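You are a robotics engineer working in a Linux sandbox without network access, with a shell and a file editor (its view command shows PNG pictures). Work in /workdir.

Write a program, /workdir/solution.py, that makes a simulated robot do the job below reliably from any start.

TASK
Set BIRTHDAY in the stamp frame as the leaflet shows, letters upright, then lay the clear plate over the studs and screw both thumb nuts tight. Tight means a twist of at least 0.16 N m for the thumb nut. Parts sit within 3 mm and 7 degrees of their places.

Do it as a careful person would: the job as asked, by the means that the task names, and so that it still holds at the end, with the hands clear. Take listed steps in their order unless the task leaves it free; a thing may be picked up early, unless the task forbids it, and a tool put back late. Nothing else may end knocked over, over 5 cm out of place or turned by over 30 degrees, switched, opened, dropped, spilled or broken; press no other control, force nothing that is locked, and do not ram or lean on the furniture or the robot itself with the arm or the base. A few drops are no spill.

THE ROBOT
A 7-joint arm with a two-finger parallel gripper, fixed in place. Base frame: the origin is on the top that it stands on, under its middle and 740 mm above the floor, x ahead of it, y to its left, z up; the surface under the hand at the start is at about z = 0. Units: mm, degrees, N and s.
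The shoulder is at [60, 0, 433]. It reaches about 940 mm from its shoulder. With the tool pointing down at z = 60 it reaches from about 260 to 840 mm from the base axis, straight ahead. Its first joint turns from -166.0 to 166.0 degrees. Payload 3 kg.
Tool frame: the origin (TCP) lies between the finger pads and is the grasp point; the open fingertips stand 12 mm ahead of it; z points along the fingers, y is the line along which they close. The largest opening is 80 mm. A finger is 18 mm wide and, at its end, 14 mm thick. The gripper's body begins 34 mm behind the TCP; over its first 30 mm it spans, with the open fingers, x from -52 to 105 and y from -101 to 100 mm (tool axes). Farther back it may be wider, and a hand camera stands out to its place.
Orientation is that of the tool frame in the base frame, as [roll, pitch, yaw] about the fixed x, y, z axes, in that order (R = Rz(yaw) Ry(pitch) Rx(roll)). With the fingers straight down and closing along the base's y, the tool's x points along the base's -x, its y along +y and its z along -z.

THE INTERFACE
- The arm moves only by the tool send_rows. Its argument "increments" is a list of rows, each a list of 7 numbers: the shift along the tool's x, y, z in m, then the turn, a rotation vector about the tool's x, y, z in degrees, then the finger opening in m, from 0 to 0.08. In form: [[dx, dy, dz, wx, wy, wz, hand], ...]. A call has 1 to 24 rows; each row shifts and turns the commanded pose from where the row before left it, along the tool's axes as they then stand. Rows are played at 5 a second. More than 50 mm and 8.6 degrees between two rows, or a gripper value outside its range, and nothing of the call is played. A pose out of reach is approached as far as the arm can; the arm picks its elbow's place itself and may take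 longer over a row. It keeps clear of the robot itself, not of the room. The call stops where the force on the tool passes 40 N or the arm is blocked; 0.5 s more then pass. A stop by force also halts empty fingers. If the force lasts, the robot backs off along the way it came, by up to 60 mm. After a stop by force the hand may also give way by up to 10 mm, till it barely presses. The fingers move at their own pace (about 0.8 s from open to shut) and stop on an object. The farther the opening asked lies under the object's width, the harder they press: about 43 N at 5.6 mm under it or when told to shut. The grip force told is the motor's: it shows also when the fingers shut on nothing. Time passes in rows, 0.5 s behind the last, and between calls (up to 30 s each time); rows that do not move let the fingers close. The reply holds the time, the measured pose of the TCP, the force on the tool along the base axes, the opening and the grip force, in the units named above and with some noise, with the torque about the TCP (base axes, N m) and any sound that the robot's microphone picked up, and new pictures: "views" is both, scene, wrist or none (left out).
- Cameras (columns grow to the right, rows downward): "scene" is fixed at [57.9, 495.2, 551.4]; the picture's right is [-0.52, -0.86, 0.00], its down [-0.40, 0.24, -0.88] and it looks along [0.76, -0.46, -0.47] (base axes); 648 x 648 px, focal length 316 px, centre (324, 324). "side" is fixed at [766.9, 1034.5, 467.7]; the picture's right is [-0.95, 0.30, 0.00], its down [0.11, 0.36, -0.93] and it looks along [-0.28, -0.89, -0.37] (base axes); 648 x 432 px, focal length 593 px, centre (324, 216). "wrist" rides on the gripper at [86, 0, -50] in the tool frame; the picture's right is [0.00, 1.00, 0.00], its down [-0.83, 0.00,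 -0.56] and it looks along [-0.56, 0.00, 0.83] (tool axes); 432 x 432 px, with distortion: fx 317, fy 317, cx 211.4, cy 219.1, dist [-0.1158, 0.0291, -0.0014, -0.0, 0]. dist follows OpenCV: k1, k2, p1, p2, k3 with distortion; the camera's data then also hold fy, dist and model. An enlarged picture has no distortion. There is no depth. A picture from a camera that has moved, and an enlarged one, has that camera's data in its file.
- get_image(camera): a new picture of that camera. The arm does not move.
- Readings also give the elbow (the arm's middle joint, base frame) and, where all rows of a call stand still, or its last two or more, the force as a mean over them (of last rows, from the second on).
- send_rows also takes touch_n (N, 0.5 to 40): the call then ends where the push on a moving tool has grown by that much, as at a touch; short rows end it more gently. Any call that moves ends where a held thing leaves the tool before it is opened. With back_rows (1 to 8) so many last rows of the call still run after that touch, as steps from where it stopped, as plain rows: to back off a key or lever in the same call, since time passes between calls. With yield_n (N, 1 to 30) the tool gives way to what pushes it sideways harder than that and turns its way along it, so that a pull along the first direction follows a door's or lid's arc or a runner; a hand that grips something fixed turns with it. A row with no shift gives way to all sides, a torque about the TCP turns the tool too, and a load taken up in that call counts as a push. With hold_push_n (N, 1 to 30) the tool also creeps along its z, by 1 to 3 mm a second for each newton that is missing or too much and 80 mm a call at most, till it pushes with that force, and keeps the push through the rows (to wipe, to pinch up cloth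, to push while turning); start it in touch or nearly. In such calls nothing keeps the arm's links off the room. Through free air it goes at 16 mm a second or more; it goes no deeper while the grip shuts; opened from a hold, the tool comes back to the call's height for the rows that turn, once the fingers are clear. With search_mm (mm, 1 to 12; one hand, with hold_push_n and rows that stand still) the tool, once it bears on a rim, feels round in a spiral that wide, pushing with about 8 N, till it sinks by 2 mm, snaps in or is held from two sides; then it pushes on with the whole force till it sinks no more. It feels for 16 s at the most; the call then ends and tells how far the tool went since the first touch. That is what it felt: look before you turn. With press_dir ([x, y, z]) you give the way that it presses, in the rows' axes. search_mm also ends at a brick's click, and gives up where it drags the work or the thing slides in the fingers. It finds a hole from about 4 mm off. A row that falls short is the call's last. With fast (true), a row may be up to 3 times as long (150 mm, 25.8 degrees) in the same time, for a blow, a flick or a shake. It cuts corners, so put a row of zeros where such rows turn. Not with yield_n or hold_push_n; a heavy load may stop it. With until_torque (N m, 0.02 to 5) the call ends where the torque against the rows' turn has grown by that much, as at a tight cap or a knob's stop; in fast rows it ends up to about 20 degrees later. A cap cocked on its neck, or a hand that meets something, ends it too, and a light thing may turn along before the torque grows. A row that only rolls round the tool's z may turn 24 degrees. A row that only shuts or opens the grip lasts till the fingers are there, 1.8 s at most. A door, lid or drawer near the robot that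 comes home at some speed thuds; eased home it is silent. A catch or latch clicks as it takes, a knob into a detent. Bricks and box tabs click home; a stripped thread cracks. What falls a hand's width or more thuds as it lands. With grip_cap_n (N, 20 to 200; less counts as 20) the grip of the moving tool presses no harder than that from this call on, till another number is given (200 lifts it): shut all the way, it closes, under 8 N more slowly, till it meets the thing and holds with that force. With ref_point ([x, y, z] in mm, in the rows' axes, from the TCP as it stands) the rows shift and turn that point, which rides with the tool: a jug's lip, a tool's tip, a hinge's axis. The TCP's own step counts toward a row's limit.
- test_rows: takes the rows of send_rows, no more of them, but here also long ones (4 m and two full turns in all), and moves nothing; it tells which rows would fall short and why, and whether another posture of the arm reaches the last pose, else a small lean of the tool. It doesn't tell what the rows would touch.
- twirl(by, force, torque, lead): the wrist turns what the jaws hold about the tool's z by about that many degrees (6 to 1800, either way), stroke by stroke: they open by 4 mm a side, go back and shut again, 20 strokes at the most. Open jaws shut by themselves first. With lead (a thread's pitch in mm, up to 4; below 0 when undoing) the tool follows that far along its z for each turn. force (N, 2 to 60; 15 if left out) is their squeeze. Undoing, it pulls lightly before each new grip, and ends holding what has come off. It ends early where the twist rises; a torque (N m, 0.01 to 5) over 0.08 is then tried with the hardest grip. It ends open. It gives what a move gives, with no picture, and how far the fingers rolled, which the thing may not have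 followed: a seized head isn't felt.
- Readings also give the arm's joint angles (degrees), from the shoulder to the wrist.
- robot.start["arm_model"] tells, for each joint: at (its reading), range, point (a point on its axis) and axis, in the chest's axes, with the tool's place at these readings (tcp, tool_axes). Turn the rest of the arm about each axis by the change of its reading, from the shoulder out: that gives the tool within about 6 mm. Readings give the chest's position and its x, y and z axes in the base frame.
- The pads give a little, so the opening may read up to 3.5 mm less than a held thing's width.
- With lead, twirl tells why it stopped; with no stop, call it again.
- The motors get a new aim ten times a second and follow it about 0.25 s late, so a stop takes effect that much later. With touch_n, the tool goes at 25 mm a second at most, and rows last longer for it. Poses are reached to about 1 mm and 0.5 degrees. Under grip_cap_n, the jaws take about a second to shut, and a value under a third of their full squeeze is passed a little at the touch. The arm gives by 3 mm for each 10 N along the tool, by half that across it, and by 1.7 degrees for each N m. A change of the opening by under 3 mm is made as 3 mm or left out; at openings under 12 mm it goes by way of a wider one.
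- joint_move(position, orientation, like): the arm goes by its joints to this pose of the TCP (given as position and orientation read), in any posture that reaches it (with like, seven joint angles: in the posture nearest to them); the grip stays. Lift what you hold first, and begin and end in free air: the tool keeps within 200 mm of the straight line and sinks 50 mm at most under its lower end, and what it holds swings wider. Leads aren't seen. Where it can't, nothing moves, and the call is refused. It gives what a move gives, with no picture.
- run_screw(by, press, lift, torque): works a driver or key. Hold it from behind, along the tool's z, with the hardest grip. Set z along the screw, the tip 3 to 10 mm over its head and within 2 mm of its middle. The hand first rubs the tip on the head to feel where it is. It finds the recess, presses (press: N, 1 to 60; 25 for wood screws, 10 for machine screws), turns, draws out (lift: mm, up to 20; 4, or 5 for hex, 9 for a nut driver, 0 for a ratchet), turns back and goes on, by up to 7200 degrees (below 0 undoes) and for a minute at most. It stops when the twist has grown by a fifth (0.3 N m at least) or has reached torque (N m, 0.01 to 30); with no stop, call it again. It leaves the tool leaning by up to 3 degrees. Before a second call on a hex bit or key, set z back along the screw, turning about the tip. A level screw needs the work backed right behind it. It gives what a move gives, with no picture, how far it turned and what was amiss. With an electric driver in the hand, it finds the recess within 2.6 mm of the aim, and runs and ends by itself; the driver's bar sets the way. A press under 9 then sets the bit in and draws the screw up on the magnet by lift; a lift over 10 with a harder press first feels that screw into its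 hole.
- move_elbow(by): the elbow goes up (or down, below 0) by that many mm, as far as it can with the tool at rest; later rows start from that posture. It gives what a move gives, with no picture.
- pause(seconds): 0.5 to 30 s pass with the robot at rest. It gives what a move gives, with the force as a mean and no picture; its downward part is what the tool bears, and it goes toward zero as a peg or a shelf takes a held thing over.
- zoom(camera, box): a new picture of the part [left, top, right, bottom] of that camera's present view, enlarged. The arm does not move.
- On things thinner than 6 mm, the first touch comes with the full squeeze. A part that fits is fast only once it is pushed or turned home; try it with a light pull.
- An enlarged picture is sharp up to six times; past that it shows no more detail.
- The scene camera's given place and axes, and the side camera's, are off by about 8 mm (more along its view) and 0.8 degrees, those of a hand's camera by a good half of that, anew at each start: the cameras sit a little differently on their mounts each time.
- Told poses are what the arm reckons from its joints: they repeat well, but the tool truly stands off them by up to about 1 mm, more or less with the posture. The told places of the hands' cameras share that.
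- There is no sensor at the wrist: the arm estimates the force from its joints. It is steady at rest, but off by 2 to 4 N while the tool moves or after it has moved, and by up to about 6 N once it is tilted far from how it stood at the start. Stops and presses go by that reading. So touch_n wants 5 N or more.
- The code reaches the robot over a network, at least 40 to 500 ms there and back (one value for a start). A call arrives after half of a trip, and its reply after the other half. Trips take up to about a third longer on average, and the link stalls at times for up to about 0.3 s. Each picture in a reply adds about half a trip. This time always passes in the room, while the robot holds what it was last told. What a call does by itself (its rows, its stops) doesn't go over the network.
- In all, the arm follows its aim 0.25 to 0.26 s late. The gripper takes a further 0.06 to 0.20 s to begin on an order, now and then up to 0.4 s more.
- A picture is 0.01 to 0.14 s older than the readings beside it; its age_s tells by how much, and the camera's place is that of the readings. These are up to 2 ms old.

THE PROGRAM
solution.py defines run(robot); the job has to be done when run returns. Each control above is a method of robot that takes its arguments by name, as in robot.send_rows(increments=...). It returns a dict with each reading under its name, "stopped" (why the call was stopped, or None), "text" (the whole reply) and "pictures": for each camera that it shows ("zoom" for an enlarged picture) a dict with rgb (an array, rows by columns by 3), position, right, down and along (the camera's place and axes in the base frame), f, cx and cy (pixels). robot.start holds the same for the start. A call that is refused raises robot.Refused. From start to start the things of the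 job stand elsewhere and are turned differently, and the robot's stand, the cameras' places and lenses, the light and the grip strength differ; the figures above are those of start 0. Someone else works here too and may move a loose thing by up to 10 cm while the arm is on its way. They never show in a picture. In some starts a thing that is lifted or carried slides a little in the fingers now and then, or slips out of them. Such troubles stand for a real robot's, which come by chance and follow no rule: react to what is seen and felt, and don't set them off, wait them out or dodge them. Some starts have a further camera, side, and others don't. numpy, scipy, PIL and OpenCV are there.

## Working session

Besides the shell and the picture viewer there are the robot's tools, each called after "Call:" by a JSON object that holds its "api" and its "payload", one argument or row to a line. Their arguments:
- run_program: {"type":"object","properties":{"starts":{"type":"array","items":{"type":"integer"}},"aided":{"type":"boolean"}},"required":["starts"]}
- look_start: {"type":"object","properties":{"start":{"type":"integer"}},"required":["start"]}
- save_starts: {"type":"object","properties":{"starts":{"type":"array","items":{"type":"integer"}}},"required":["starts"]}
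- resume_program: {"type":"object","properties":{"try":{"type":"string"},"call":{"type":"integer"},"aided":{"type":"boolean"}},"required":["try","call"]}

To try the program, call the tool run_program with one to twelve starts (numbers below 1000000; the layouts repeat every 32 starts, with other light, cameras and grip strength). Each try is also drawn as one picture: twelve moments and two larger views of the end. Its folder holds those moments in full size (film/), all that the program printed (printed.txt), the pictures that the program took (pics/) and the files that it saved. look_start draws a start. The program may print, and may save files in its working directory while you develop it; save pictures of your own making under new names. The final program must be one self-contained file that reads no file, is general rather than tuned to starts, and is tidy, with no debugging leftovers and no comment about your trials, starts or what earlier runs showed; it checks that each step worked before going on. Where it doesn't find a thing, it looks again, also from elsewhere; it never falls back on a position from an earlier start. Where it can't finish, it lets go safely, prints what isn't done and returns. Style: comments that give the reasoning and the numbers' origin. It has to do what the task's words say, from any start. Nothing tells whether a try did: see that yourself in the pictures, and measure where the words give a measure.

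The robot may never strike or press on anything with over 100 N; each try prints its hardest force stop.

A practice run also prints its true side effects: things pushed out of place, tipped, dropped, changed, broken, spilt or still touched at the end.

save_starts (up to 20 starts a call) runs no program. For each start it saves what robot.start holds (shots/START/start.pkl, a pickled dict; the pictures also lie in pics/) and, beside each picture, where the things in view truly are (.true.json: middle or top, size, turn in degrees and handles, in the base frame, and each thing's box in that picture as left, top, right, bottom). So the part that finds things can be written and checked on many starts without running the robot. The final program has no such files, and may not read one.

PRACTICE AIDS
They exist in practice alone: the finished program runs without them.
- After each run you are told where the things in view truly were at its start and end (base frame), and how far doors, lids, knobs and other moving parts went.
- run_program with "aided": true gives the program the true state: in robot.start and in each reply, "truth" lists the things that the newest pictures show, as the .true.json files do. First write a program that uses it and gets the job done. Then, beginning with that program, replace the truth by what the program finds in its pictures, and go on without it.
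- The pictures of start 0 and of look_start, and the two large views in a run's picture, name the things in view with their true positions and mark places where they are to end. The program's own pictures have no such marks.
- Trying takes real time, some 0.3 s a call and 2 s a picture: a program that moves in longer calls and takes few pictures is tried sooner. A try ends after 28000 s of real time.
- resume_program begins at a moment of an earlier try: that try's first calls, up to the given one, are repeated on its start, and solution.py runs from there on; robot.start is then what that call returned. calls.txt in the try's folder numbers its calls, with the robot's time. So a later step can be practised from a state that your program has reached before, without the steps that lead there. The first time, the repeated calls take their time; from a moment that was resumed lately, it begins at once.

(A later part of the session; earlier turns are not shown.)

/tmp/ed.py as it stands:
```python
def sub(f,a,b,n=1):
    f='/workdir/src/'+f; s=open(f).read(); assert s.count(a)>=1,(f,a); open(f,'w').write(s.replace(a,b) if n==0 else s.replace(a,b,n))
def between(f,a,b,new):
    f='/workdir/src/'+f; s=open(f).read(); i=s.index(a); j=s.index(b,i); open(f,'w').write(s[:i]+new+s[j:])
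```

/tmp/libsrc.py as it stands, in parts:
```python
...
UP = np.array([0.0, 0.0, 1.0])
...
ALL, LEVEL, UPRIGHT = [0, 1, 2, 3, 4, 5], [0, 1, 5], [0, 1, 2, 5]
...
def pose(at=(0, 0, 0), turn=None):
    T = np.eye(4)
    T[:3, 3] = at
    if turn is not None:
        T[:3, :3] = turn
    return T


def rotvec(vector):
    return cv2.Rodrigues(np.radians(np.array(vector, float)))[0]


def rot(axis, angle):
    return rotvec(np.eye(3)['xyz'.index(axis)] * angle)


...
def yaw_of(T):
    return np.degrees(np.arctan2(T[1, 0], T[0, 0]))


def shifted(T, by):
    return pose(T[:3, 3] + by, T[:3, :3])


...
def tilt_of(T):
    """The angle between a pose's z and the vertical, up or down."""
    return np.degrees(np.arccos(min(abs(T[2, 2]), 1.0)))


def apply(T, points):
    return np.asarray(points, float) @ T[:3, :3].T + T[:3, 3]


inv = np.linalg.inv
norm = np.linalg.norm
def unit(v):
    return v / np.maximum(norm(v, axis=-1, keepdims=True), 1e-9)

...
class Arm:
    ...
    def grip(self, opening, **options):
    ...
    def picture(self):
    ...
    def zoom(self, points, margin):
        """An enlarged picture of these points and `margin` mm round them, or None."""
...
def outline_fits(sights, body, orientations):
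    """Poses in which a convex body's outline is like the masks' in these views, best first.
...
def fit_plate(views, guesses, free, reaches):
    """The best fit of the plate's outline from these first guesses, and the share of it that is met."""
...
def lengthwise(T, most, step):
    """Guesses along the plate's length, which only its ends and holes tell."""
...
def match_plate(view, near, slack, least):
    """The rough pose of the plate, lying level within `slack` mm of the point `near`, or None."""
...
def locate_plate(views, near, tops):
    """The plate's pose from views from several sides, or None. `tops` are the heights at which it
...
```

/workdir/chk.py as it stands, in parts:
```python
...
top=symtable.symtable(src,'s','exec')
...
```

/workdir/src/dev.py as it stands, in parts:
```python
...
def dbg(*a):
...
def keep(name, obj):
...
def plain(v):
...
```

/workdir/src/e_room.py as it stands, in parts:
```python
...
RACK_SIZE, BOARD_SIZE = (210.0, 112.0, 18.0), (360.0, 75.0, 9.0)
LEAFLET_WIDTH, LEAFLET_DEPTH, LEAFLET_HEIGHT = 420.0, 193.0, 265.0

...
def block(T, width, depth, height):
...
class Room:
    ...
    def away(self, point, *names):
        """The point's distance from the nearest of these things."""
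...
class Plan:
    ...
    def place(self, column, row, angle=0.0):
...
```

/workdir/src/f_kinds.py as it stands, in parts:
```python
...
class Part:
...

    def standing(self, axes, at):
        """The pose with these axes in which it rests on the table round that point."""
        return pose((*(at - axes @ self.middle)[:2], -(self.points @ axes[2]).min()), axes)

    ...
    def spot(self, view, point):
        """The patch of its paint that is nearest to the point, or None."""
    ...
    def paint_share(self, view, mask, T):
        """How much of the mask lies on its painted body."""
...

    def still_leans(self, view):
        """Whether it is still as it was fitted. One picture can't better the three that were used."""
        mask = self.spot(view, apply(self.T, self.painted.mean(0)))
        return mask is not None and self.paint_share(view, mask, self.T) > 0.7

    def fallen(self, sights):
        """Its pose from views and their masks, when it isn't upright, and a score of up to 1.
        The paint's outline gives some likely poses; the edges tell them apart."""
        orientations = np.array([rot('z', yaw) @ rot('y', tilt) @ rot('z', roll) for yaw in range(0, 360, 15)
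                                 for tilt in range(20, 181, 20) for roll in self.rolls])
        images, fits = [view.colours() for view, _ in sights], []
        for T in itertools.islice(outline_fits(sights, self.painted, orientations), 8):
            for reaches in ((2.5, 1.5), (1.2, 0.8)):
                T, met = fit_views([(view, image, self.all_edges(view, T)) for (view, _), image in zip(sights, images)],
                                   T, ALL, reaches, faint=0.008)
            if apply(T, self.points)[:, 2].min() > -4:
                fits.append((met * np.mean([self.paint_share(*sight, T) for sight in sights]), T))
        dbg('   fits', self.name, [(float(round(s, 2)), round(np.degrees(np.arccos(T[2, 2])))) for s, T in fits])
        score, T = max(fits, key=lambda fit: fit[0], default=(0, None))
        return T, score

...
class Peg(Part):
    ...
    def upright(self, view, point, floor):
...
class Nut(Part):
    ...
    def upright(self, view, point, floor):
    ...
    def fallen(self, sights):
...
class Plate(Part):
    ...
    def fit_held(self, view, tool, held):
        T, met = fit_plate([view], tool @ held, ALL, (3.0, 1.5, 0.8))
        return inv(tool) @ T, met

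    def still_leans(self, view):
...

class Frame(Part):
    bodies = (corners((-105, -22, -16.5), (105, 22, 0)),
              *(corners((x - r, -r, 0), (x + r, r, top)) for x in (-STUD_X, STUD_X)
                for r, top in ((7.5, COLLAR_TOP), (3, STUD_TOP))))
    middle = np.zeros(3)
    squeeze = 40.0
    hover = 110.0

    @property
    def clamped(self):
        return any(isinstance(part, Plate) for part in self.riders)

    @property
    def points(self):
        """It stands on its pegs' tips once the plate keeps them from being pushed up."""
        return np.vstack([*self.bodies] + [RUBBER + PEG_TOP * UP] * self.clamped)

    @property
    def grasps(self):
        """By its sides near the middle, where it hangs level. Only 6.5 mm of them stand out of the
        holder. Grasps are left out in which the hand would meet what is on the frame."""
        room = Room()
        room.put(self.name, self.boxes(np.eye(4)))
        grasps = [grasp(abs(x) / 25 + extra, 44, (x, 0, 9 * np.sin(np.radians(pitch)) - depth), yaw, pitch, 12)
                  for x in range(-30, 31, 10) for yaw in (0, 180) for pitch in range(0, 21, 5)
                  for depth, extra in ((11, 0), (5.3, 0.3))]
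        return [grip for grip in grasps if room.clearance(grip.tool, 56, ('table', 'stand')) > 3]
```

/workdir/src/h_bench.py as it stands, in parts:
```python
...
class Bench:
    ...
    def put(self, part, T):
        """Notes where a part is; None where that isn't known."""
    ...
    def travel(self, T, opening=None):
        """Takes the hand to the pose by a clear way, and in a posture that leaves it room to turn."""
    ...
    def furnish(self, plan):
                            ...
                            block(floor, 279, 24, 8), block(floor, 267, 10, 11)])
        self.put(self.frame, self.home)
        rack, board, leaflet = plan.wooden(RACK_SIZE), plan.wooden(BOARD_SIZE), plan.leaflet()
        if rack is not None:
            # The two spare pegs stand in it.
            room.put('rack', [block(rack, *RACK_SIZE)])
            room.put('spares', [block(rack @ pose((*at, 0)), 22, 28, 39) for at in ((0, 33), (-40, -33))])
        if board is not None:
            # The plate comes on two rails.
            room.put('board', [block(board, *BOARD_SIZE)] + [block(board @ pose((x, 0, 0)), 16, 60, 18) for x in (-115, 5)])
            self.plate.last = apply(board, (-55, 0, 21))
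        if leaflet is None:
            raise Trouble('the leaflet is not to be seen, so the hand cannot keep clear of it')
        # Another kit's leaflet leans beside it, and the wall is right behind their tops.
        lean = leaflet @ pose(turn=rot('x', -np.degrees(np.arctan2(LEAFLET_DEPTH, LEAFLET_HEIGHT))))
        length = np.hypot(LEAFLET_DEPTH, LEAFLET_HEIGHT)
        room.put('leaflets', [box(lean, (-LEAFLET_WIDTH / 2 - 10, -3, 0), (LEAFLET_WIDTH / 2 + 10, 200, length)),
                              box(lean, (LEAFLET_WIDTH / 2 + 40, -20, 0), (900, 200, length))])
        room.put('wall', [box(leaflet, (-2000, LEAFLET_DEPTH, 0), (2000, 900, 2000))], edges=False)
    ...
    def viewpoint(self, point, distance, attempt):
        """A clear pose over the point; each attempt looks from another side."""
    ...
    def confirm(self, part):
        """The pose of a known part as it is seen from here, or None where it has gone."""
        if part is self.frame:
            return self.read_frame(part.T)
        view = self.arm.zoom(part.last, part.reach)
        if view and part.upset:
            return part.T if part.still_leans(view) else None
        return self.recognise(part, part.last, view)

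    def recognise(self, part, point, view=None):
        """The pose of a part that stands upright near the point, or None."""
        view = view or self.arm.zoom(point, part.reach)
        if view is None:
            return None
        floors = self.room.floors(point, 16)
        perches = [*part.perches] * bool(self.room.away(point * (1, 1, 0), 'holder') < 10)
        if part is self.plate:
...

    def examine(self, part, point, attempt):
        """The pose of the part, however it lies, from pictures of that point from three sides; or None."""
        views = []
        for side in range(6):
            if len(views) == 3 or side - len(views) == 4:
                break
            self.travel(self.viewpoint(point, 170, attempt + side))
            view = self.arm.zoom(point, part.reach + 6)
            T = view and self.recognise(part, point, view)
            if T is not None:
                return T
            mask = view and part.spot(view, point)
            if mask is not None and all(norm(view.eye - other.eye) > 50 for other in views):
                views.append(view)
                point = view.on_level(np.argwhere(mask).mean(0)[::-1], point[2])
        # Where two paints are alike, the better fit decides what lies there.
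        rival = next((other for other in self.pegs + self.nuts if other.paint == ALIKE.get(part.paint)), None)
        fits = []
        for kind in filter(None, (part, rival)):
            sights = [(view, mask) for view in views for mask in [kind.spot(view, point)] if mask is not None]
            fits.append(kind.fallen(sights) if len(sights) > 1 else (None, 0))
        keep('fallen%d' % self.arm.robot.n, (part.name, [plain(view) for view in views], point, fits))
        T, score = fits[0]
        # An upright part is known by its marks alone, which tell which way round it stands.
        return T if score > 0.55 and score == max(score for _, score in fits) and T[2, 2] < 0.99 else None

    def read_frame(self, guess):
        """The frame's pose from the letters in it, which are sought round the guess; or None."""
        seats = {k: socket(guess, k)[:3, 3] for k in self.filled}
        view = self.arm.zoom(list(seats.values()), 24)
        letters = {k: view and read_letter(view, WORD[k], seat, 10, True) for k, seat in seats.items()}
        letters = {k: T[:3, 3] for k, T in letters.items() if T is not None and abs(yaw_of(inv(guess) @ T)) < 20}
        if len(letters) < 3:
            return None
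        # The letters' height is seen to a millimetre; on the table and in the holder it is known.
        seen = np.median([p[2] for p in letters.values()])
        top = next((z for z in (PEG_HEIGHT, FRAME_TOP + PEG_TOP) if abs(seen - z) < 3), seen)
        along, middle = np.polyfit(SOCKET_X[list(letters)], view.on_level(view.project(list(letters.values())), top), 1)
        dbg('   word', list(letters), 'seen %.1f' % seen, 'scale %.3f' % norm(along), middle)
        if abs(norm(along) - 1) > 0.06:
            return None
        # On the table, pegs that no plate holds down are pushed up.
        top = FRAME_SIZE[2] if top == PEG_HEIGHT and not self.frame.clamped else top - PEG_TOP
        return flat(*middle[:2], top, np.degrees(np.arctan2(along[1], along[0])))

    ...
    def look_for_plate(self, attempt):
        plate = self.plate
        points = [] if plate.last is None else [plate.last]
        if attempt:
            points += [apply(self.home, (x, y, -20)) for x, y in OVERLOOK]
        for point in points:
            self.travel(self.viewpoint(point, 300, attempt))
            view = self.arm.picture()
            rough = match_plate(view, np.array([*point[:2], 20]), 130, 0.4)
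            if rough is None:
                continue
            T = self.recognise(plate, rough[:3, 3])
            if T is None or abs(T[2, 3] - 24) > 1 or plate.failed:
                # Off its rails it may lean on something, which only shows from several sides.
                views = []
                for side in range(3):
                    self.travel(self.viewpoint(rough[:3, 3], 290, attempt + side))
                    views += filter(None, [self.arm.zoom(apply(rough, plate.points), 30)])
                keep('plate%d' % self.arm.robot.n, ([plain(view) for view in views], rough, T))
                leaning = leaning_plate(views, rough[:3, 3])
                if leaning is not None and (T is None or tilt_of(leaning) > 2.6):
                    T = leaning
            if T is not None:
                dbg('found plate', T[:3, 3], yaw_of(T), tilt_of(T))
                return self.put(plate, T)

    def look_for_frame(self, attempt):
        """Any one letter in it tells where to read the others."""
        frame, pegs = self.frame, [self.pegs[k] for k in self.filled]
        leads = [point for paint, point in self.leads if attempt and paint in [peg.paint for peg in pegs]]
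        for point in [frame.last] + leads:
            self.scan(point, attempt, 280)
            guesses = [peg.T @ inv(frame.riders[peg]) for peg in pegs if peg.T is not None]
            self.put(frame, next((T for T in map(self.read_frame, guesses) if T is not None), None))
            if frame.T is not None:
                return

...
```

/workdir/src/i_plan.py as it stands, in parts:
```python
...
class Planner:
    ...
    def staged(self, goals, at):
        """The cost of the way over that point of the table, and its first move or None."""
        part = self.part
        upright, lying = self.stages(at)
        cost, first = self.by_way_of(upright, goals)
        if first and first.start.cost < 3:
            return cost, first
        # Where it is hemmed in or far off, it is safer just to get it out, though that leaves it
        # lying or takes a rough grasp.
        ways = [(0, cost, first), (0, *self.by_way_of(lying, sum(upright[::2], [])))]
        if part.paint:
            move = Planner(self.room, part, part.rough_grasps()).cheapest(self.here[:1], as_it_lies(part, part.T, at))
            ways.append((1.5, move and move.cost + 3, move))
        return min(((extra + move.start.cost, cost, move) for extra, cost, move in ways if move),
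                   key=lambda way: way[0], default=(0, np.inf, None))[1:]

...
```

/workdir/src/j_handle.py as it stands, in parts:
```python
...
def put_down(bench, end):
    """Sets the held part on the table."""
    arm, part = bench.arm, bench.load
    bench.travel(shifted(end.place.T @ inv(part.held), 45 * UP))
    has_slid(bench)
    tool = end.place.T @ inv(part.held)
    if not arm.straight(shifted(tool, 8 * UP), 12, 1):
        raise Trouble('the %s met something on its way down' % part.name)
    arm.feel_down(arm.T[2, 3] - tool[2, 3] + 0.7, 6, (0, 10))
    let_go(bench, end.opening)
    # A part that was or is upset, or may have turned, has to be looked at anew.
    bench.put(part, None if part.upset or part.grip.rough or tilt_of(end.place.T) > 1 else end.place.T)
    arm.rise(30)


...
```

```bash
cd /workdir; cat src/k_steps.py src/l_turn.py src/m_run.py; cat src/dev.py src/x_all.py src/x_stress.py
```

```text
# ---------------------------------------------------------------- the pegs
# Places to try round the aim, nearest first, along and across the camera's way. The camera judges
# across it better.
FEELS = ((0, 0), (0.8, 0), (-0.8, 0), (0, 0.7), (0, -0.7), (1.5, 0), (-1.5, 0), (0.9, 0.8), (-0.9, -0.8),
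         (0.9, -0.8), (-0.9, 0.8))


def measure_frame(bench, x, half=35.0):
    """The frame's pose as seen from here, `half` mm either way from the point x along it. It has
    0.5 mm of play in its holder, and the arm's own error changes with its posture."""
    arm, T = bench.arm, bench.frame.T
    view = arm.zoom(apply(T, [(x - half, 0, 0), (x + half, 0, 0)]), 26)
    if view is None:
        return T
    if bench.load not in (None, bench.plate):
        view.hidden |= view.outline(apply(arm.T @ bench.load.held, bench.load.points * 1.08))
    fitted, met = refit_frame(view, T, bench.filled, bench.started, LEVEL)
    shift = apply(fitted, (x, 0, 0)) - apply(T, (x, 0, 0))
    dbg('   frame at', x, shift @ T[:3, :3], '%.2f met %.2f' % (yaw_of(inv(T) @ fitted), met))
    if met < 0.5 or norm(shift) > 3:
        return T
    # A short piece of it doesn't tell its turn.
    return fitted if half > 80 else shifted(T, shift)


def feel_in(bench, tool, above, enough, deep, scale=1.0):
    """Lowers the held part into a hole. `tool` is the hand's pose at the first possible touch; the
    part is in once it is `enough` mm lower, and may go `deep` mm lower. Returns how far it went."""
    arm = bench.arm
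    along = unit(tool[:3, 0] * (1, 1, 0))
    for a, b in FEELS:
        aim = shifted(tool, above * UP + scale * (a * along + b * np.cross(UP, along)))
        if not arm.trim(aim):
            raise Trouble('the %s met something on its way: %s' % (bench.load.name, arm.stop))
        before = arm.T[:3, 3] - aim[:3, 3]
        arm.feel_down(arm.T[2, 3] - tool[2, 3] + deep, 7, (0, above + 3))
        depth = tool[2, 3] - arm.T[2, 3]
        dbg('   feel', (a, b), 'before', before, 'after', (arm.T[:3, 3] - aim[:3, 3])[:2], 'depth %.1f' % depth, arm.reply['wrist_force'])
        if not holds(arm, bench.load.grip):
            raise Trouble('the %s has left the fingers' % bench.load.name)
        if depth > enough:
            return depth
        arm.rise(above + depth)
    raise Trouble('the %s does not go in' % bench.load.name)


def height_over(view, T, seat):
    """How far a part that is seen at T stands over its seat, or None if it isn't on the seat's axis.

    Its seen size tells that, and so does the point where the camera's ray to it passes the axis.
    Each may be 2.5 mm off; their mean is good to 2."""
    if T is None:
        return None
    ray = T[:3, 3] - view.eye
    if unit(ray)[2] < -0.96:
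        return None     # within 16 degrees of the axis, the ray doesn't tell
    nearest = view.eye + ray * ((seat[:3, 3] - view.eye)[:2] @ ray[:2]) / (ray[:2] @ ray[:2])
    dbg('   height', nearest - seat[:3, 3], 'free', T[:3, 3] - seat[:3, 3])
    if norm((nearest - seat[:3, 3])[:2]) > 3 or norm(nearest - T[:3, 3]) > 8:
        return None
    return (nearest[2] + T[2, 3]) / 2 - seat[2, 3]


def looks(bench, point, distance=170):
    """Gives the caller a turn to look from where the hand is, and then from three other sides:
    glare bleaches a part from one side only."""
    yield
    for attempt in range(3):
        bench.travel(bench.viewpoint(point, distance, attempt))
        yield


def peg_height(bench, k):
    """How far the peg stands over its seat; None if it isn't upright in its socket."""
    seat = socket(bench.frame.T, k)
    for _ in looks(bench, seat[:3, 3]):
        view = bench.arm.zoom(seat[:3, 3] + 4 * UP, 24)
        T = view and read_letter(view, WORD[k], seat[:3, 3], 14)
        height = height_over(view, T, seat)
        if height is not None and abs(wrap(yaw_of(T) - yaw_of(seat))) < 12:
            return height
    return None


def peg_is_seated(bench, k):
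    height = peg_height(bench, k)
    return height is not None and height < 3.2


def peg_places(frame, k):
    """Where the fingers would meet a neighbour, the peg is let go higher and drops the last bit."""
    return [Place(lift / 8, socket(frame, k, lift)) for lift in (0, 5, 11)]


def set_peg(bench, k):
    arm, peg = bench.arm, bench.pegs[k]
    goals = peg_places(bench.frame.T, k)
    end = carry(bench, fetch(bench, peg, goals), goals, 40)
    frame = measure_frame(bench, SOCKET_X[k])
    # The tip is 33 mm under the top; the stem's shoulder comes 1.5 mm after it.
    entry = PEG_HEIGHT - PEG_TOP
    lift = apply(inv(socket(bench.frame.T, k)), end.place.T[:3, 3])[2]
    feel_in(bench, socket(frame, k, entry) @ inv(peg.held), 2.5, 6, entry - lift)
    let_go(bench, end.opening)
    arm.rise(50)
    if not peg_is_seated(bench, k):
        raise Trouble('the %s is not seated' % peg.name)
    bench.mount(peg, socket(bench.frame.T, k))


# ---------------------------------------------------------------- the plate
def lay_plate(bench):
    arm, plate = bench.arm, bench.plate
    goals = [Place(0, bench.frame.T @ flat(0, 0, PLATE_TOP, turn)) for turn in plate.turns]
    end = carry(bench, fetch(bench, plate, goals), goals, 30)
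    seat = measure_frame(bench, 0, 105) @ inv(bench.frame.T) @ end.place.T
    entry = STUD_TOP - COLLAR_TOP
    # Its holes take the studs' tips from 2 mm off. Caught on one stud, it sinks half way.
    feel_in(bench, shifted(seat, entry * UP) @ inv(plate.held), 3, entry - 2.5, entry + 1, 2)
    let_go(bench, end.opening)
    arm.rise(70)
    for _ in looks(bench, end.place.T[:3, 3], 240):
        view = arm.zoom(apply(end.place.T, plate.points), 10)
        T, met = fit_plate([view], end.place.T, ALL, (4.0, 2.0, 1.0)) if view else (end.place.T, 0.0)
        off = apply(inv(end.place.T) @ T, [(-STUD_X, 0, 0), (STUD_X, 0, 0)]) - [(-STUD_X, 0, 0), (STUD_X, 0, 0)]
        dbg('   laid', off.ravel(), 'met %.2f' % met)
        if met > 0.5 and abs(off).max() < 3:
            return bench.mount(plate, end.place.T)
    raise Trouble('the plate does not lie flat over both studs')


# ---------------------------------------------------------------- the nuts
TRAVEL = 6.1            # from where the stud's tip takes it; the thread's pitch is 1 mm
TIGHT = 0.16            # N m, as the task asks
# Measured twists in N m at which the pads slip on a nut: for each newton of squeeze, and how much
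# more it is at 110 degrees a second. 30 N thus give 0.27 N m; the thread bears 0.36.
CLUTCH, QUICK_GAIN, NUT_SQUEEZE = 0.009, 0.03, 30


def nut_places(seat, lift, spans):
    return [Place(cost, seat @ flat(0, 0, lift, turn), span) for turn in Nut.turns for span, cost in spans]


def screwed(T, angle, room):
    """A nut's pose after that many degrees clockwise, with `room` mm left to its seat."""
    return T @ flat(0, 0, -min(angle / 360, room), -angle)


def strokes(bench, nut, seat):
    """The grasp and the stance for turning a nut on that seat, or None. Long strokes save time."""
    spans = ((90, 0.5), (135, 0.2), (180, 0))
    # Where the wrist is about straight, the forearm takes half of each roll, and has less room for it.
    straight = abs(nominal_joints(pose(seat[:3, 3], hand(0)))[5]) < 15
    places = nut_places(seat, 0, spans[:1] if straight else spans)
    return Planner(bench.room, nut, [grip for grip in nut.grasps if grip.tool[2, 2] < -0.6]).cheapest(places, places)


def start_nut(bench, nut, x):
    """Sets the nut on the stud's tip and turns it till the thread holds it."""
    arm = bench.arm
    goals = nut_places(bench.frame.T @ pose((x, 0, NUT_TOP)), TRAVEL, ((90, 0), (45, 0.7)))
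    end = carry(bench, fetch(bench, nut, goals), goals, 20)
    tip = pose(apply(measure_frame(bench, x), (x, 0, STUD_TOP + 14)), end.place.T[:3, :3])
    # The nut's boss first feels the tip's height, 5 mm beside the bore. The bore takes the tip from
    # 1.4 mm off, and the nut then sinks by 2.3 mm.
    tool = tip @ inv(nut.held)
    arm.trim(shifted(tool, 3 * UP + 5 * tool[:3, 1]), 0.5)
    arm.feel_down(8, 7, (0, 8))
    dbg('   tip felt', arm.T[2, 3] - tool[2, 3], arm.stop)
    if arm.stop:
        tool = at_height(tool, arm.T[2, 3])
    arm.rise(tool[2, 3] + 2.5 - arm.T[2, 3])
    feel_in(bench, tool, 2, 1.6, 4.5, 1.4)
    # A third of a millimetre keeps a push of 1 N on it.
    T = shifted(pose((arm.T @ nut.held)[:3, 3], tip[:3, :3]), -0.3 * UP)
    arm.play([screwed(T, a, TRAVEL) @ inv(nut.held) for a in np.arange(7.5, end.place.span + 1, 7.5)])
    let_go(bench, end.opening)
    arm.rise(50)
    return T[:2, 3]


def nut_height(bench, seat):
    """How far a nut stands over this seat; None if there is none on the stud."""
    for _ in looks(bench, seat[:3, 3]):
        view = bench.arm.zoom(seat[:3, 3] + 3 * UP, 24)
        height = view and height_over(view, upright_nut(view, seat[:3, 3] + 3 * UP, 8), seat)
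        if height is not None:
            return height
    return None


def released(arm, opening):
    """Opens the fingers and returns the force that they held. The told force drifts by 4 N as the
    arm moves, but is steady while only the fingers do."""
    arm.settle()
    held = np.array(arm.reply['wrist_force'])
    arm.grip(opening)
    arm.settle()
    return held - arm.reply['wrist_force']


def tighten_nut(bench, nut, seat, left):
    """Screws the nut down the `left` mm to its seat, stroke by stroke. Returns the last twist.

    The arm's told twist drifts by more than is asked for, so the pads serve as a clutch: when the
    nut stalls they ride up its knurls, and the opening grows by up to 1.6 mm."""
    arm = bench.arm
    way = strokes(bench, nut, seat)
    if way is None:
        raise Trouble('the hand has no room to turn the ' + nut.name)
    stance, span, drift = way.start, way.start.place.span, np.zeros(3)
    dbg('STROKES span', span, 'lean %d' % tilt_of(stance.tool), 'tool in part', way.grasp.tool[:3, 3], 'opening', stance.opening, 'cost %.1f' % stance.cost, 'cpu %d' % _time.process_time())

    def tool(angle):
        room = max(left, 0)
        return shifted(screwed(shifted(stance.place.T, room * UP), angle, room) @ way.grasp.tool, drift * angle / span)

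    def take():
        if not arm.trim(tool(0), 0.5):
            raise Trouble('the hand met something at the ' + nut.name)
        arm.grip(0, grip_cap_n=NUT_SQUEEZE)

    def turn(angles, **options):
        if not 20 < arm.gap < 25 or not arm.play([tool(a) for a in angles], **options):
            raise Trouble('the %s does not turn as it should; the opening is %.1f mm' % (nut.name, arm.gap))

    def turn_till_slip():
        least = arm.gap
        for angle in range(15, span + 1, 15):
            turn([angle])
            least = min(least, arm.gap)
            if arm.gap > least + 0.5:
                return angle
        return None

    def go_back(angle):
        force = released(arm, stance.opening)
        arm.play([tool(a) for a in range(angle, -1, -15)])
        dbg('   stroke left %.2f' % left, angle, 'open', force, 'drift', drift)
        return force

    bench.travel(shifted(stance.tool, (left + 22) * UP), stance.opening)
    slip = None
    while slip is None:
        # Two turns are to spare, in case the thread took late.
        if left < -2:
            raise Trouble('the %s does not get tight' % nut.name)
        take()
        if left > span / 360:
            turn(range(15, span + 1, 15))
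        else:
            slip = turn_till_slip()
        twist = CLUTCH * arm.reply['finger_force']
        force = go_back(slip or span)
        # The arm strays from its told way by up to 1 mm, and 7 N from the side would tip the frame
        # in its holder. So the next stroke gives way by half of the arm's 0.15 mm a newton.
        drift = np.clip(drift + 0.075 * force * (1, 1, 0), -1.5, 1.5)
        left -= span / 360
    if twist < 1.5 * TIGHT:
        # A weak grip leaves little to spare. In a quick stroke the fingers have no time to give way.
        take()
        turn(np.arange(22.5, 91, 22.5), fast=True)
        dbg('   snap', released(arm, stance.opening))
        arm.grip(stance.opening)
        twist += QUICK_GAIN
    arm.rise(50)
    return twist


def screw_nut(bench, nut, x):
    seat = bench.frame.T @ pose((x, 0, NUT_TOP))
    if x not in bench.started:
        bench.started[x] = start_nut(bench, nut, x)
    seat[:2, 3] = bench.started[x]
    height = nut_height(bench, seat)
    if height is None:
        del bench.started[x]
        bench.put(nut, None)
        raise Trouble('the %s is not on its stud' % nut.name)
    bench.put(nut, seat)
    # The height is seen to about 1 mm.
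    twist = tighten_nut(bench, nut, seat, np.clip(height + 1, 0, TRAVEL - 0.3))
    height = nut_height(bench, seat)
    if height is None or height > 3.2:
        raise Trouble('the %s is tight, but not down on the plate' % nut.name)
    bench.mount(nut, seat)
    return twist


# ---------------------------------------------------------------- turning the frame round
def slide_to_wall(arm, way, most):
    """Moves the held frame sideways till it touches its holder, and eases off."""
    arm.play([shifted(arm.aim, way * s) for s in np.arange(0.6, most, 0.6)], touch_n=6)
    dbg('   wall', arm.T[:3, 3], arm.reply['wrist_force'], bool(arm.stop))
    arm.play([shifted(arm.aim, -0.3 * way)])


def lower_into_holder(bench, seat):
    """The pocket has 0.5 mm of play on a length of 210, which is finer than the camera. So one corner
    dips in well clear of the walls and feels its way to both; then the frame is levelled about it."""
    arm, frame = bench.arm, bench.frame
    # Dipping the end that is nearer to the base leans the hand outward, which helps its reach.
    end = -np.sign(seat[:2, 0] @ (seat[:2, 3] - SHOULDER[:2]))
    side = -np.sign(seat[:2, 1] @ (seat[:2, 3] - SHOULDER[:2])) or 1
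    corner = np.array(FRAME_SIZE) * (end / 2, side / 2, -1)
    along, across = end * seat[:3, 0], side * seat[:3, 1]

    def tool(at, pitch, roll):
        axes = seat[:3, :3] @ rot('y', end * pitch) @ rot('x', -side * roll)
        return pose(at - axes @ corner, axes) @ inv(frame.held)

    # Tilted by 2.5 and 9 degrees and 5 mm deep, the frame's other edges clear the rim by 2 mm.
    at = apply(seat, corner) - 4 * along - 3 * across + (POCKET_DEPTH - 5) * UP
    if not arm.trim(tool(at + 14 * UP, 2.5, 9), 0.4) or arm.feel_down(14, 8, (7, 14)) < 11:
        raise Trouble('the frame met the rim of its holder')
    slide_to_wall(arm, along, 9)
    slide_to_wall(arm, across, 7.5)
    at = apply(arm.aim @ frame.held, corner)
    dbg('   corner', (at - apply(seat, corner)) @ seat[:3, :3])
    arm.play([tool(at, 2.5, roll) for roll in (7.5, 6, 4.5, 3, 1.5, 0)] + [tool(at, pitch, 0) for pitch in (2, 1.5, 1, 0.5, 0)],
             touch_n=12)
    arm.feel_down(8, 7, (0, 8))
    height = (arm.T @ frame.held - seat)[2, 3]
    dbg('   lowered', height, arm.reply['wrist_force'])
    if height > 2.5:
        raise Trouble('the frame stays %.0f mm over the floor of its holder' % height)


def turn_frame(bench, seat):
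    """Lifts the frame out of its holder and puts it back the other way round, at `seat`."""
    arm, frame = bench.arm, bench.frame
    goals = [Place(0, seat)]
    end = carry(bench, fetch(bench, frame, goals), goals, 35)
    lower_into_holder(bench, seat)
    let_go(bench, end.opening)
    bench.put(frame, seat)
    arm.rise(frame.hover)
    for _ in looks(bench, seat[:3, 3], 220):
        T = bench.read_frame(seat)
        if T is not None and abs((T - seat)[2, 3]) < 2 and norm((T - seat)[:3, 3]) < 4:
            return
    bench.put(frame, T)
    raise Trouble('the frame does not sit in its holder')


# ---------------------------------------------------------------- the job
def is_reversed(bench):
    return bench.frame.T[:2, 0] @ bench.home[:2, 0] < 0


def reverse_frame(bench):
    """Brings the frame's far end within reach, or puts it back as it was."""
    insist(bench, turn_frame, bench.home if is_reversed(bench) else bench.home @ flat(0, 0, 0, 180))


def set_word(bench):
    """Sets the pegs from the nearer end on, so that each has one neighbour at most. Then it reads
    them all again, since the fingers may have upset that neighbour."""
    order = sorted((range(8), range(7, -1, -1)), key=lambda ks: radius(socket(bench.frame.T, ks[0])[:3, 3]))[0]
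    for _ in range(3):
        for k in order:
            if k in bench.filled:
                continue
            places = peg_places(bench.frame.T, k)
            way = Planner(bench.room, bench.pegs[k]).cheapest(places, places)
            dbg('SOCKET', k, way and round(way.end.cost, 1))
            if len(bench.filled) >= 3 and (way is None or way.end.cost > 2.5) \
                    and radius(places[0].T[:3, 3]) > radius(bench.home[:3, 3]):
                checkpoint(bench, 'before turn')
                reverse_frame(bench)
            insist(bench, set_peg, k)
        bench.travel(bench.viewpoint(bench.frame.T[:3, 3], 220, 0))
        upset = [k for k in order if not peg_is_seated(bench, k)]
        if not upset:
            return
        for k in upset:
            bench.mount(bench.pegs[k], None)
    raise Trouble('the pegs do not stay in their sockets')


def screw_nuts(bench):
    """The nearer nut comes first: it holds the plate, should the frame have to be turned round."""
    def seat(x):
        return bench.frame.T @ pose((x, 0, NUT_TOP))

    for nut, x in zip(bench.nuts, sorted((-STUD_X, STUD_X), key=lambda x: radius(seat(x)[:3, 3]))):
        if bench.started and strokes(bench, nut, seat(x)) is None:
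            reverse_frame(bench)
            checkpoint(bench, 'turned')
        twist = insist(bench, screw_nut, nut, x)
        print('The %s is tight: the pads slipped on it at about %.2f N m.' % (nut.name, twist))
        checkpoint(bench, 'nut')
    if is_reversed(bench):
        reverse_frame(bench)


def withdraw(arm, bench):
    """Leaves the hand empty and high over the work."""
    if bench and bench.load:
        try:
            recover(bench)
        except Trouble:
            # It is set down where it is, on whatever is under it.
            arm.feel_down(arm.T[2, 3], 6)
    arm.grip(max(arm.opening, arm.gap + 8 * (arm.opening == 0)))
    arm.straight(reachable(at_height(arm.aim, max(arm.aim[2, 3], 200))), 30)


def run(robot):
    arm, bench = Arm(robot), None
    steps = [('set the word', set_word), ('lay the plate', lambda bench: insist(bench, lay_plate)),
             ('tighten both nuts', screw_nuts)]
    try:
        bench = Bench(arm, calibrate(arm, find_frame(arm)))
        bench.survey()
        while steps:
            checkpoint(bench, steps[0][0])
            steps[0][1](bench)
            steps.pop(0)
        print('%s is set, the plate is on and both nuts are tight.' % WORD)
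    except (Trouble, robot.Refused) as trouble:
        print('Not done: %s. The reason: %s.' % (', '.join(name for name, _ in steps), trouble))
    withdraw(arm, bench)


# ---- development harness
import pickle as _pickle, time as _time, traceback as _tb
np.set_printoptions(precision=2, suppress=True, linewidth=170)
_log = None
def dbg(*a):
    print(*a, file=_log, flush=True)
def _short(r):
    keys=('clock','position','orientation','wrist_force','moment','finger_gap','finger_force','joint angles','elbow','chest position','chest axes','mean force')
    ex=[l[:150] for l in r['text'].split('\n') if l.split(':')[0] not in keys and not l.startswith(('joints allow','stopped in'))]
    return f"t{r['clock']} p{r['position']} o{r['orientation']} F{r['wrist_force']} Mz{r['moment'][2]} g{r['finger_gap']}/{r['finger_force']} q{[int(q) for q in r['joint angles']]} {(r['stopped'] or '')[:110]} {ex or ''}"
class Spy:
    def __init__(s, robot): s._r=robot; s.start=robot.start; s.Refused=robot.Refused; s.n=0; s.truth={}; s.last=[]
    def __getattr__(s, name):
        def call(**k):
            r=getattr(s._r,name)(**k); s.n+=1
            if r.get('truth'):
                s.last=r['truth']
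                open('truth.txt','a').write('%d %s\n'%(s.n,'; '.join(' '.join(str(v) for k,v in t.items() if k in('name','centre','yaw','tilt')) for t in s.last)))
            for t in r.get('truth',[]): s.truth[t['name']]=t
            if 'clock' in r: dbg('   .',s.n,name[:5],len(k.get('increments',[])),{a:b for a,b in k.items() if a!='increments'} or '',_short(r))
            elif name=='test_rows': dbg('   .',s.n,name,r['text'][:300])
            else: dbg('   .',s.n,name)
            return r
        return call
def _dev(robot, f):
    global _log
    _log=open('log.txt','w'); t=_time.time()
    try: f(Spy(robot))
    except Exception:
        dbg(_tb.format_exc()); print(_tb.format_exc()[-400:])
    dbg('real time',int(_time.time()-t),'cpu',int(_time.process_time()))
def keep(name, obj):
    _pickle.dump(obj, open(name+'.pkl','wb'))
def plain(v):
    return dict(vars(v))
def _register():
    import sys,types
    m=types.ModuleType(Bench.__module__); m.__dict__.update(globals()); sys.modules[Bench.__module__]=m
def checkpoint(b,tag=''):
    _register()
    class P(_pickle.Pickler):
        def persistent_id(s,o): return 'robot' if isinstance(o,Spy) else None
    P(open('ck%d.pkl'%b.arm.robot.n,'wb')).dump(b); dbg('CHECKPOINT',b.arm.robot.n,tag)
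def restore(robot,f):
    class U(_pickle.Unpickler):
        def persistent_load(s,p): return robot
        def find_class(s,m,n): return globals()[n] if n in globals() and m.split('.')[0] not in('numpy','scipy','collections') else super().find_class(m,n)
    b=U(open('/workdir/runs/'+f,'rb')).load(); robot.n=int(f.split('ck')[-1][:-4]); return b
def auto_restore(robot):
    r=robot._r.pause(seconds=0.5)
    c=[(l.split()[0],) for l in open('/workdir/resume.txt') if abs(float(l.split()[1])-r['clock'])<5]
    f=min(c,key=lambda f: norm(restore(robot,f[0]).arm.T[:3,3]-r['position']))[0]
    b=restore(robot,f); robot.n+=1; b.arm.note(r); dbg('RESTORED',f); return b

_run=run
def run(robot): _dev(robot,_run)

# dev only: lets parts fall on their way, as the real slips do
import random as _random
_run=run
_travel=Bench.travel
_drops=collections.Counter()
def _dropping(self,T,opening=None):
    arm=self.arm; part=self.load
    if part is not None and part is not self.frame and getattr(part,'fresh',False):
        part.fresh=False
        if _drops[part.name]<1 and sum(_drops.values())<5 and _random.random()<(0.7 if part is self.plate else 0.45):
            _drops[part.name]+=1
            route=self.room.route(arm.aim,T,arm.gap,part.outline(part.held))+[T]
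            k=min(len(route),_random.choice([3,4,5,6,8,11,30]))
            arm.play(route[:k])
            n=min(len(route)-k,3)
            if n: arm.play(route[k:k+n],part.grip.width+12)
            else: arm.grip(part.grip.width+12)
            arm.grip(0)
            dbg('FORCED DROP',part.name,arm.T[:3,3],k,len(route))
            raise Trouble('forced drop')
    return _travel(self,T,opening)
Bench.travel=_dropping
_pick=pick
def pick(bench,part,move):
    _pick(bench,part,move); part.fresh=True
def run(robot):
    _random.seed(int(robot.start['pictures']['wrist']['rgb'].sum()))
    _dev(robot,_run)
```

```bash
cd /workdir; diff src_bak_036/d_parts.py src/d_parts.py | grep '^<' | head -90; cat dv.py; cat /tmp/ed.py; cat /tmp/pl2.py | head -60
```

```text
< def fit_plate(views, T, free, reaches):
<     for reach in reaches:
<         T, met = fit_views([(view, image, slab_edges(view, T, PLATE_EDGES, 6)) for view, image in zip(views, images)],
<                            T, free, (reach,), True, 0.003)
<     return T, met
< def match_plate(view, near, slack, least=0.55):
< def level_plate(view, near, slack):
<     """The pose of the plate, lying level within `slack` mm of the point `near`, or None."""
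<     T = match_plate(view, near, slack)
<     if T is None:
<         return None
<     # With an end out of view, the match may be far off along the plate; its holes tell the rest.
<     T, met = max((fit_plate([view], T @ pose((x, 0, 0)), UPRIGHT, (4.0, 2.0, 1.0)) for x in range(-24, 25, 6)),
<                  key=lambda fit: fit[1])
<     return T if met > 0.5 else None
< 
< 
< def leaning_plate(views, near):
<     """The pose of the plate however it lies, from views from several sides, or None."""
<     matches = {view: T for view in views for T in [match_plate(view, near, 60, 0.35)] if T is not None}
<     if len(matches) < 2:
<     first = next(iter(matches.values()))[:3, 0]
<     a, b = (triangulate(matches, [view.project(apply(T, (x * np.sign(T[:3, 0] @ first), 0, -3))) for view, T in matches.items()])
<             for x in (-100, 100))
<     along, across = unit(b - a), unit(np.cross(UP, b - a))
<     axes = np.column_stack([along, across, np.cross(along, across)])
<     T, met = max((fit_plate(views, pose((a + b) / 2, axes @ rot('x', roll)) @ pose(3 * UP), ALL, (10.0, 6.0, 3.0, 1.5))
<                   for roll in (0, -25, 25, -55, 55)), key=lambda fit: fit[1])
<     dbg('   leaning plate', apply(T, (0, 0, -3)), yaw_of(T), 'tilt %.1f met %.2f' % (tilt_of(T), met), len(matches))
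# offline loader: builds the library parts as a module
import glob,pickle,numpy as np,cv2
_src=''.join(open(f).read() for f in sorted(glob.glob('/workdir/src/[a-m]_*.py')))
exec(compile(_src,'libsrc','exec'))
open('/tmp/libsrc.py','w').write(_src)
import truth
np.set_printoptions(precision=2,suppress=True,linewidth=170)
def dbg(*a): print(*a)
def keep(*a): pass
def unplain(d):
    v=View.__new__(View); v.__dict__.update(d); return v
def load(f): return pickle.load(open(f,'rb'))
def save(f,img):
    if img.ndim==2: img=np.dstack([img]*3)
    cv2.imwrite(f,np.clip(img,0,255).astype(np.uint8)[...,::-1])
import json
def picfile(f):
    d=json.load(open(f[:-4]+'.json')); d['rgb']=cv2.imread(f)[...,::-1].copy(); return d
def surveys():
    out={}
    for f in sorted(glob.glob('/workdir/runs/01[1-9]_start*/survey.pkl')): out[int(f.split('start')[1].split('/')[0])]=f[:-10]
    return out
def unplain(d,gain=None):
    v=View.__new__(View); v.gain=np.ones(3); v.__dict__.update(d)
    if gain is not None: v.gain=gain
    return v
def gain_of(S,frame):
    px=[]
    for w,_,_ in S:
        im,sh=unplain(w).flatten(frame@pose((-80,-140,-28.5)),(200,70),4); p=im[sh]; px.append(p[p.max(1)<250])
    px=np.vstack(px).astype(float)+1; return TABLE_COLOUR/np.median(px/px[:,1:2],0)
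LET=dict(zip('red orange yellow green teal blue purple pink'.split(),'BIRTHDAY'))
def draw(im,v,T,bodies,c=(0,255,0)):
    for b in bodies:
        cv2.polylines(im,[cv2.convexHull((v.project(apply(T,b))*8).astype(np.int32))],True,c,1,cv2.LINE_AA,3)
def grid(r,c): r=r+[r[0]*0]*(-len(r)%c); return np.vstack([np.hstack(r[i:i+c]) for i in range(0,len(r),c)])
import pickle as _p, time as _time
def bench_of(f):
    class U(_p.Unpickler):
        def persistent_load(s,p): return None
        def find_class(s,m,n): return globals()[n] if n in globals() and m.split('.')[0] not in('numpy','scipy','collections') else super().find_class(m,n)
    return U(open('/workdir/runs/'+f,'rb')).load()
def sub(f,a,b,n=1):
    f='/workdir/src/'+f; s=open(f).read(); assert s.count(a)>=1,(f,a); open(f,'w').write(s.replace(a,b) if n==0 else s.replace(a,b,n))
def between(f,a,b,new):
    f='/workdir/src/'+f; s=open(f).read(); i=s.index(a); j=s.index(b,i); open(f,'w').write(s[:i]+new+s[j:])
from dv import *
R={f[14:-4]:(t,L) for f,t,L,T in load('/tmp/pl1.pkl')}
def plan_img(b,polys,c=(-110,60),S=1.15,W=600,H=330):
    im=np.full((H,W,3),255,np.uint8); F=inv(at_height(b.home,0))
    def px(p): q=apply(F,p)[:,:2]; return np.int32(((q-c)*(S,-S)+(W/2,H/2))*8)
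    for n,(boxes,_) in b.room.things.items():
        if n in('table','wall','plate'): continue
        for T,h in boxes:
            P=apply(T,corners(-h,h))
            if n=='leaflets': continue
            cv2.polylines(im,[cv2.convexHull(px(P))],True,(0,0,0),1,cv2.LINE_AA,3)
    for P,col in polys: cv2.polylines(im,[cv2.convexHull(px(P))],True,col,1,cv2.LINE_AA,3)
    return im
if __name__=='__main__':
    ims=[]
    for k in '28/plate606 30/plate491 16/plate1459 21/plate1304 0/plate1377 26/plate2842 1/plate1871 1/plate1937 12/plate1193 25/plate298 11/plate725 21/plate301'.split():
        s=k.split('/')[0]; ck=sorted(glob.glob('runs/036_start%s/ck*.pkl'%s),key=lambda f:int(f.split('ck')[1][:-4]))[-1]
        b=bench_of(ck[5:]); im=plan_img(b,[(apply(R[k][1],PLATE),(255,0,0))]); cv2.putText(im,k,(5,15),0,0.5,(0,0,255)); ims.append(im)
    save('pics/pl2.png',grid(ims,3))
```

```bash
cd /workdir
cat > /tmp/e1.py <<'E'
from ed import *
between('f_kinds.py','    def still_leans(self, view):\n        """Whether','    def fallen(self, sights):','''    def as_known(self, view):
        """Its pose if it still is about where it was seen, else None."""
        if not self.upset:
            return self.upright(view, self.last, self.floor(self.T))
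        # One picture can't better the three that were used for a part that lies or leans.
        mask = self.spot(view, apply(self.T, self.painted.mean(0)))
        return self.T if mask is not None and self.paint_share(view, mask, self.T) > 0.7 else None

    def settled(self, T):
        """The pose, turned about its head into the nearest way of resting on a level top."""
        ups = [(rot(axis, angle) @ rot('z', turn))[2] for axis, angle, *_ in self.lies + [('y', 0), ('y', 180)]
               for turn in self.turns]
        up, head = T[:3, :3] @ max(ups, key=lambda up: up @ T[2, :3]), apply(T, self.painted.mean(0))
        return pose(head, rotvec(unit(np.cross(up, UP)) * np.degrees(np.arccos(min(up[2], 1))))) @ shifted(T, -head)

''')
sub('f_kinds.py','''        for T in itertools.islice(outline_fits(sights, self.painted, orientations), 8):
            for reaches''','''        guesses = list(itertools.islice(outline_fits(sights, self.painted, orientations), 8))
        # Shade and glare spoil the outline, and most parts end up flat on something.
        for T in guesses + [self.settled(T) for T in guesses]:
            for reaches''')
sub('f_kinds.py','''            if apply(T, self.points)[:, 2].min() > -4:''','''            if self.floor(T) > -4:''')
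sub('f_kinds.py','''    def standing(self, axes, at):''','''    def floor(self, T):
        return apply(T, self.points)[:, 2].min()

    def standing(self, axes, at):''')
between('f_kinds.py','''        T, met = fit_plate([view], tool @ held, ALL''','class Frame(Part)','''        T, met = fit_plate([view], lengthwise(tool @ held, 8, 4), ALL, (3.0, 1.5, 0.8))
        return inv(tool) @ T, met

    def as_known(self, view):
        T, met = fit_plate([view], lengthwise(self.T, 48, 8), LEVEL, (4.0, 2.0, 1.0))
        dbg('   plate as known', T[:3, 3] - self.T[:3, 3], 'met %.2f' % met)
        return T if met > 0.45 else None


''')
sub('k_steps.py','fit_plate([view], end.place.T, ALL,','fit_plate([view], [end.place.T], ALL,')
between('h_bench.py','''        view = self.arm.zoom(part.last, part.reach)
        if view and part.upset''','    def examine(','''        view = self.arm.zoom(part.last, part.reach)
        return view and part.as_known(view)

    def recognise(self, part, point, view=None):
        """The pose of a peg or nut that stands upright near the point, or None."""
        view = view or self.arm.zoom(point, part.reach)
        if view is None:
            return None
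        floors = self.room.floors(point, 16) + [*part.perches] * bool(self.room.away(point * (1, 1, 0), 'holder') < 10)
        return next((T for floor in floors for T in [part.upright(view, point, floor)] if T is not None), None)

''')
between('h_bench.py','''        # An upright part is known by its marks alone''','    def read_frame(','''        if score < 0.55 or score < fits[-1][1]:
            return None
        if T[2, 2] < 0.99:
            return T
        # It stands on something else. Only its marks tell which way round.
        poses = (part.upright(view, T[:3, 3], part.floor(T)) for view in views)
        return next((T for T in poses if T is not None), None)

''')
between('h_bench.py','''            view = self.arm.picture()
            rough = match_plate''','    def look_for_frame(','''            rough = match_plate(self.arm.picture(), np.array([*point[:2], 20]), 130, 0.4)
            if rough is None:
                continue
            # It may lean on something, which only shows from several sides.
            views = []
            for side in range(3):
                self.travel(self.viewpoint(rough[:3, 3], 290, attempt + side))
                views += filter(None, [self.arm.zoom(apply(rough, plate.points), 30)])
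            floors = (RAIL_TOP, *self.room.floors(rough[:3, 3], 0), *plate.perches)
            T = locate_plate(views, rough[:3, 3], [floor + 6 for floor in floors])
            keep('plate%d' % self.arm.robot.n, ([plain(view) for view in views], rough, T))
            if T is not None:
                dbg('found plate', T[:3, 3], yaw_of(T), tilt_of(T))
                return self.put(plate, T)

''')
sub('e_room.py','''LEAFLET_WIDTH, LEAFLET_DEPTH''','''RAIL_TOP = 18.0     # the plate comes on two rails on the board
LEAFLET_WIDTH, LEAFLET_DEPTH''')
sub('h_bench.py','''            # The plate comes on two rails.
            room.put('board', [block(board, *BOARD_SIZE)] + [block(board @ pose((x, 0, 0)), 16, 60, 18) for x in (-115, 5)])
            self.plate.last = apply(board, (-55, 0, 21))''','''            room.put('board', [block(board, *BOARD_SIZE)] + [block(board @ pose((x, 0, 0)), 16, 60, RAIL_TOP) for x in (-115, 5)])
            self.plate.last = apply(board, (-55, 0, RAIL_TOP + 3))''')
sub('i_plan.py','''        if part.paint:
            move = Planner''','''        if part.paint and norm((part.last - at)[:2]) > 40:
            move = Planner''')
sub('j_handle.py','''    # A part that was or is upset, or may have turned, has to be looked at anew.
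    bench.put(part, None if part.upset or part.grip.rough or tilt_of(end.place.T) > 1 else end.place.T)''','''    bench.put(part, None)   # it is looked at anew, since it may have toppled or turned''')
E
PYTHONPATH=/tmp:$PYTHONPATH python /tmp/e1.py; python chk.py; cat /tmp/f1.py
```

```text
unused local misses tried
unused local sweep done
unused local play limits
unused local misses mount
unused local nut_edges aside
unused local genexpr x
unused local wooden rim
unused local best_slide row
unused local free_spot yaw
unused local ways axis
unused local ways yaw
unused local slide axes
unused local slide x
unused local _short keys
undefined []
unused ['PLATE_HOLE', 'SOCKET_SIZE', '_NAMES', '_truth', 'auto_restore', 'run']
unused methods []
from dv import *
ims=[]
for f,part in (('036_start1/fallen145',Peg('A')),('036_start1/fallen201',Peg('A')),('036_start12/fallen365',Nut('n','nut')),('036_start12/fallen406',Nut('n','nut'))):
    name,views,point,fits=load('runs/'+f+'.pkl'); views=[unplain(v) for v in views]; T,s=fits[0]; print(f,name,s,point,None if T is None else T[:3,3])
    for v in views:
        im=v.rgb.copy(); m=part.spot(v,point)
        if m is not None: cv2.drawContours(im,cv2.findContours(m,cv2.RETR_LIST,cv2.CHAIN_APPROX_NONE)[0],-1,(255,0,0),1)
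        if T is not None:
            for p in v.project(apply(T,part.all_edges(v,T)[:,0])): cv2.circle(im,tuple(int(x) for x in p),1,(0,255,0),-1)
        ims.append(cv2.resize(im,(360,360)))
save('pics/f1.png',grid(ims,3))
```

```bash
cd /workdir; cat > /tmp/e2.py <<'E'
from ed import *
sub('j_handle.py','''    bench.put(part, None)   # it is looked at anew, since it may have toppled or turned''','''    # A part that was or is upset, or may have turned, has to be looked at anew.
    bench.put(part, None if part.upset or part.grip.rough or tilt_of(end.place.T) > 1 else end.place.T)''')
E
PYTHONPATH=/tmp:$PYTHONPATH python /tmp/e2.py; ls runs/03[456]_*/fallen*.pkl | wc -l; cat tr.py; head -c 900 runs/036_start1/truth.txt
```

```text
266
import sys,re
d,name=sys.argv[1:3]; a=int(sys.argv[3]) if len(sys.argv)>3 else 0; b=int(sys.argv[4]) if len(sys.argv)>4 else 10**9
p=None
for l in open('runs/%s/truth.txt'%d):
    n=int(l.split()[0]); m=re.findall(name+r'[^;\[]* (\[[^;\n]*)',l)
    if m and m!=p and a<=n<=b: print(n,*m)
    if m: p=m
1 teal letter peg [675.0, 315.0, 17.0] 36.0 0; red letter peg [398.0, 333.0, 17.0] -150.0 0; pink letter peg [696.0, 289.0, 17.0] -148.0 0; green letter peg [456.0, 515.0, 17.0] -23.0 0; purple letter peg [593.0, 455.0, 17.0] -68.0 0; yellow letter peg [397.0, 245.0, 17.0] 101.0 0; orange letter peg [612.0, 246.0, 17.0] -64.0 0; blue letter peg [444.0, 435.0, 17.0] 157.0 0; clear clamp plate [592.0, 126.0, 21.0] -135.0 0; thumb nut [298.0, -64.0, 7.0] 59.0 0; thumb nut [602.0, 49.0, 7.0] -76.0 0; birthday stamp leaflet [717.0, -22.0, 133.0] -136.0 0; clamp board [553.0, 87.0, 9.0] -135.0 0; stamp frame [373.0, 83.0, 34.0] -135.0 0; grey letter peg [580.0, 271.0, 23.0] -134.0 0; letter rack [556.0, 294.0, 9.0] -134.0 0
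2 teal letter peg [675.0, 315.0, 17.0] 36.0 0; red letter peg [398.0, 333.0, 17.0] -150.0 0; pink letter peg [696.0, 289.0, 17.0] -148.0 0; green letter peg [456.0, 515.0, 
```

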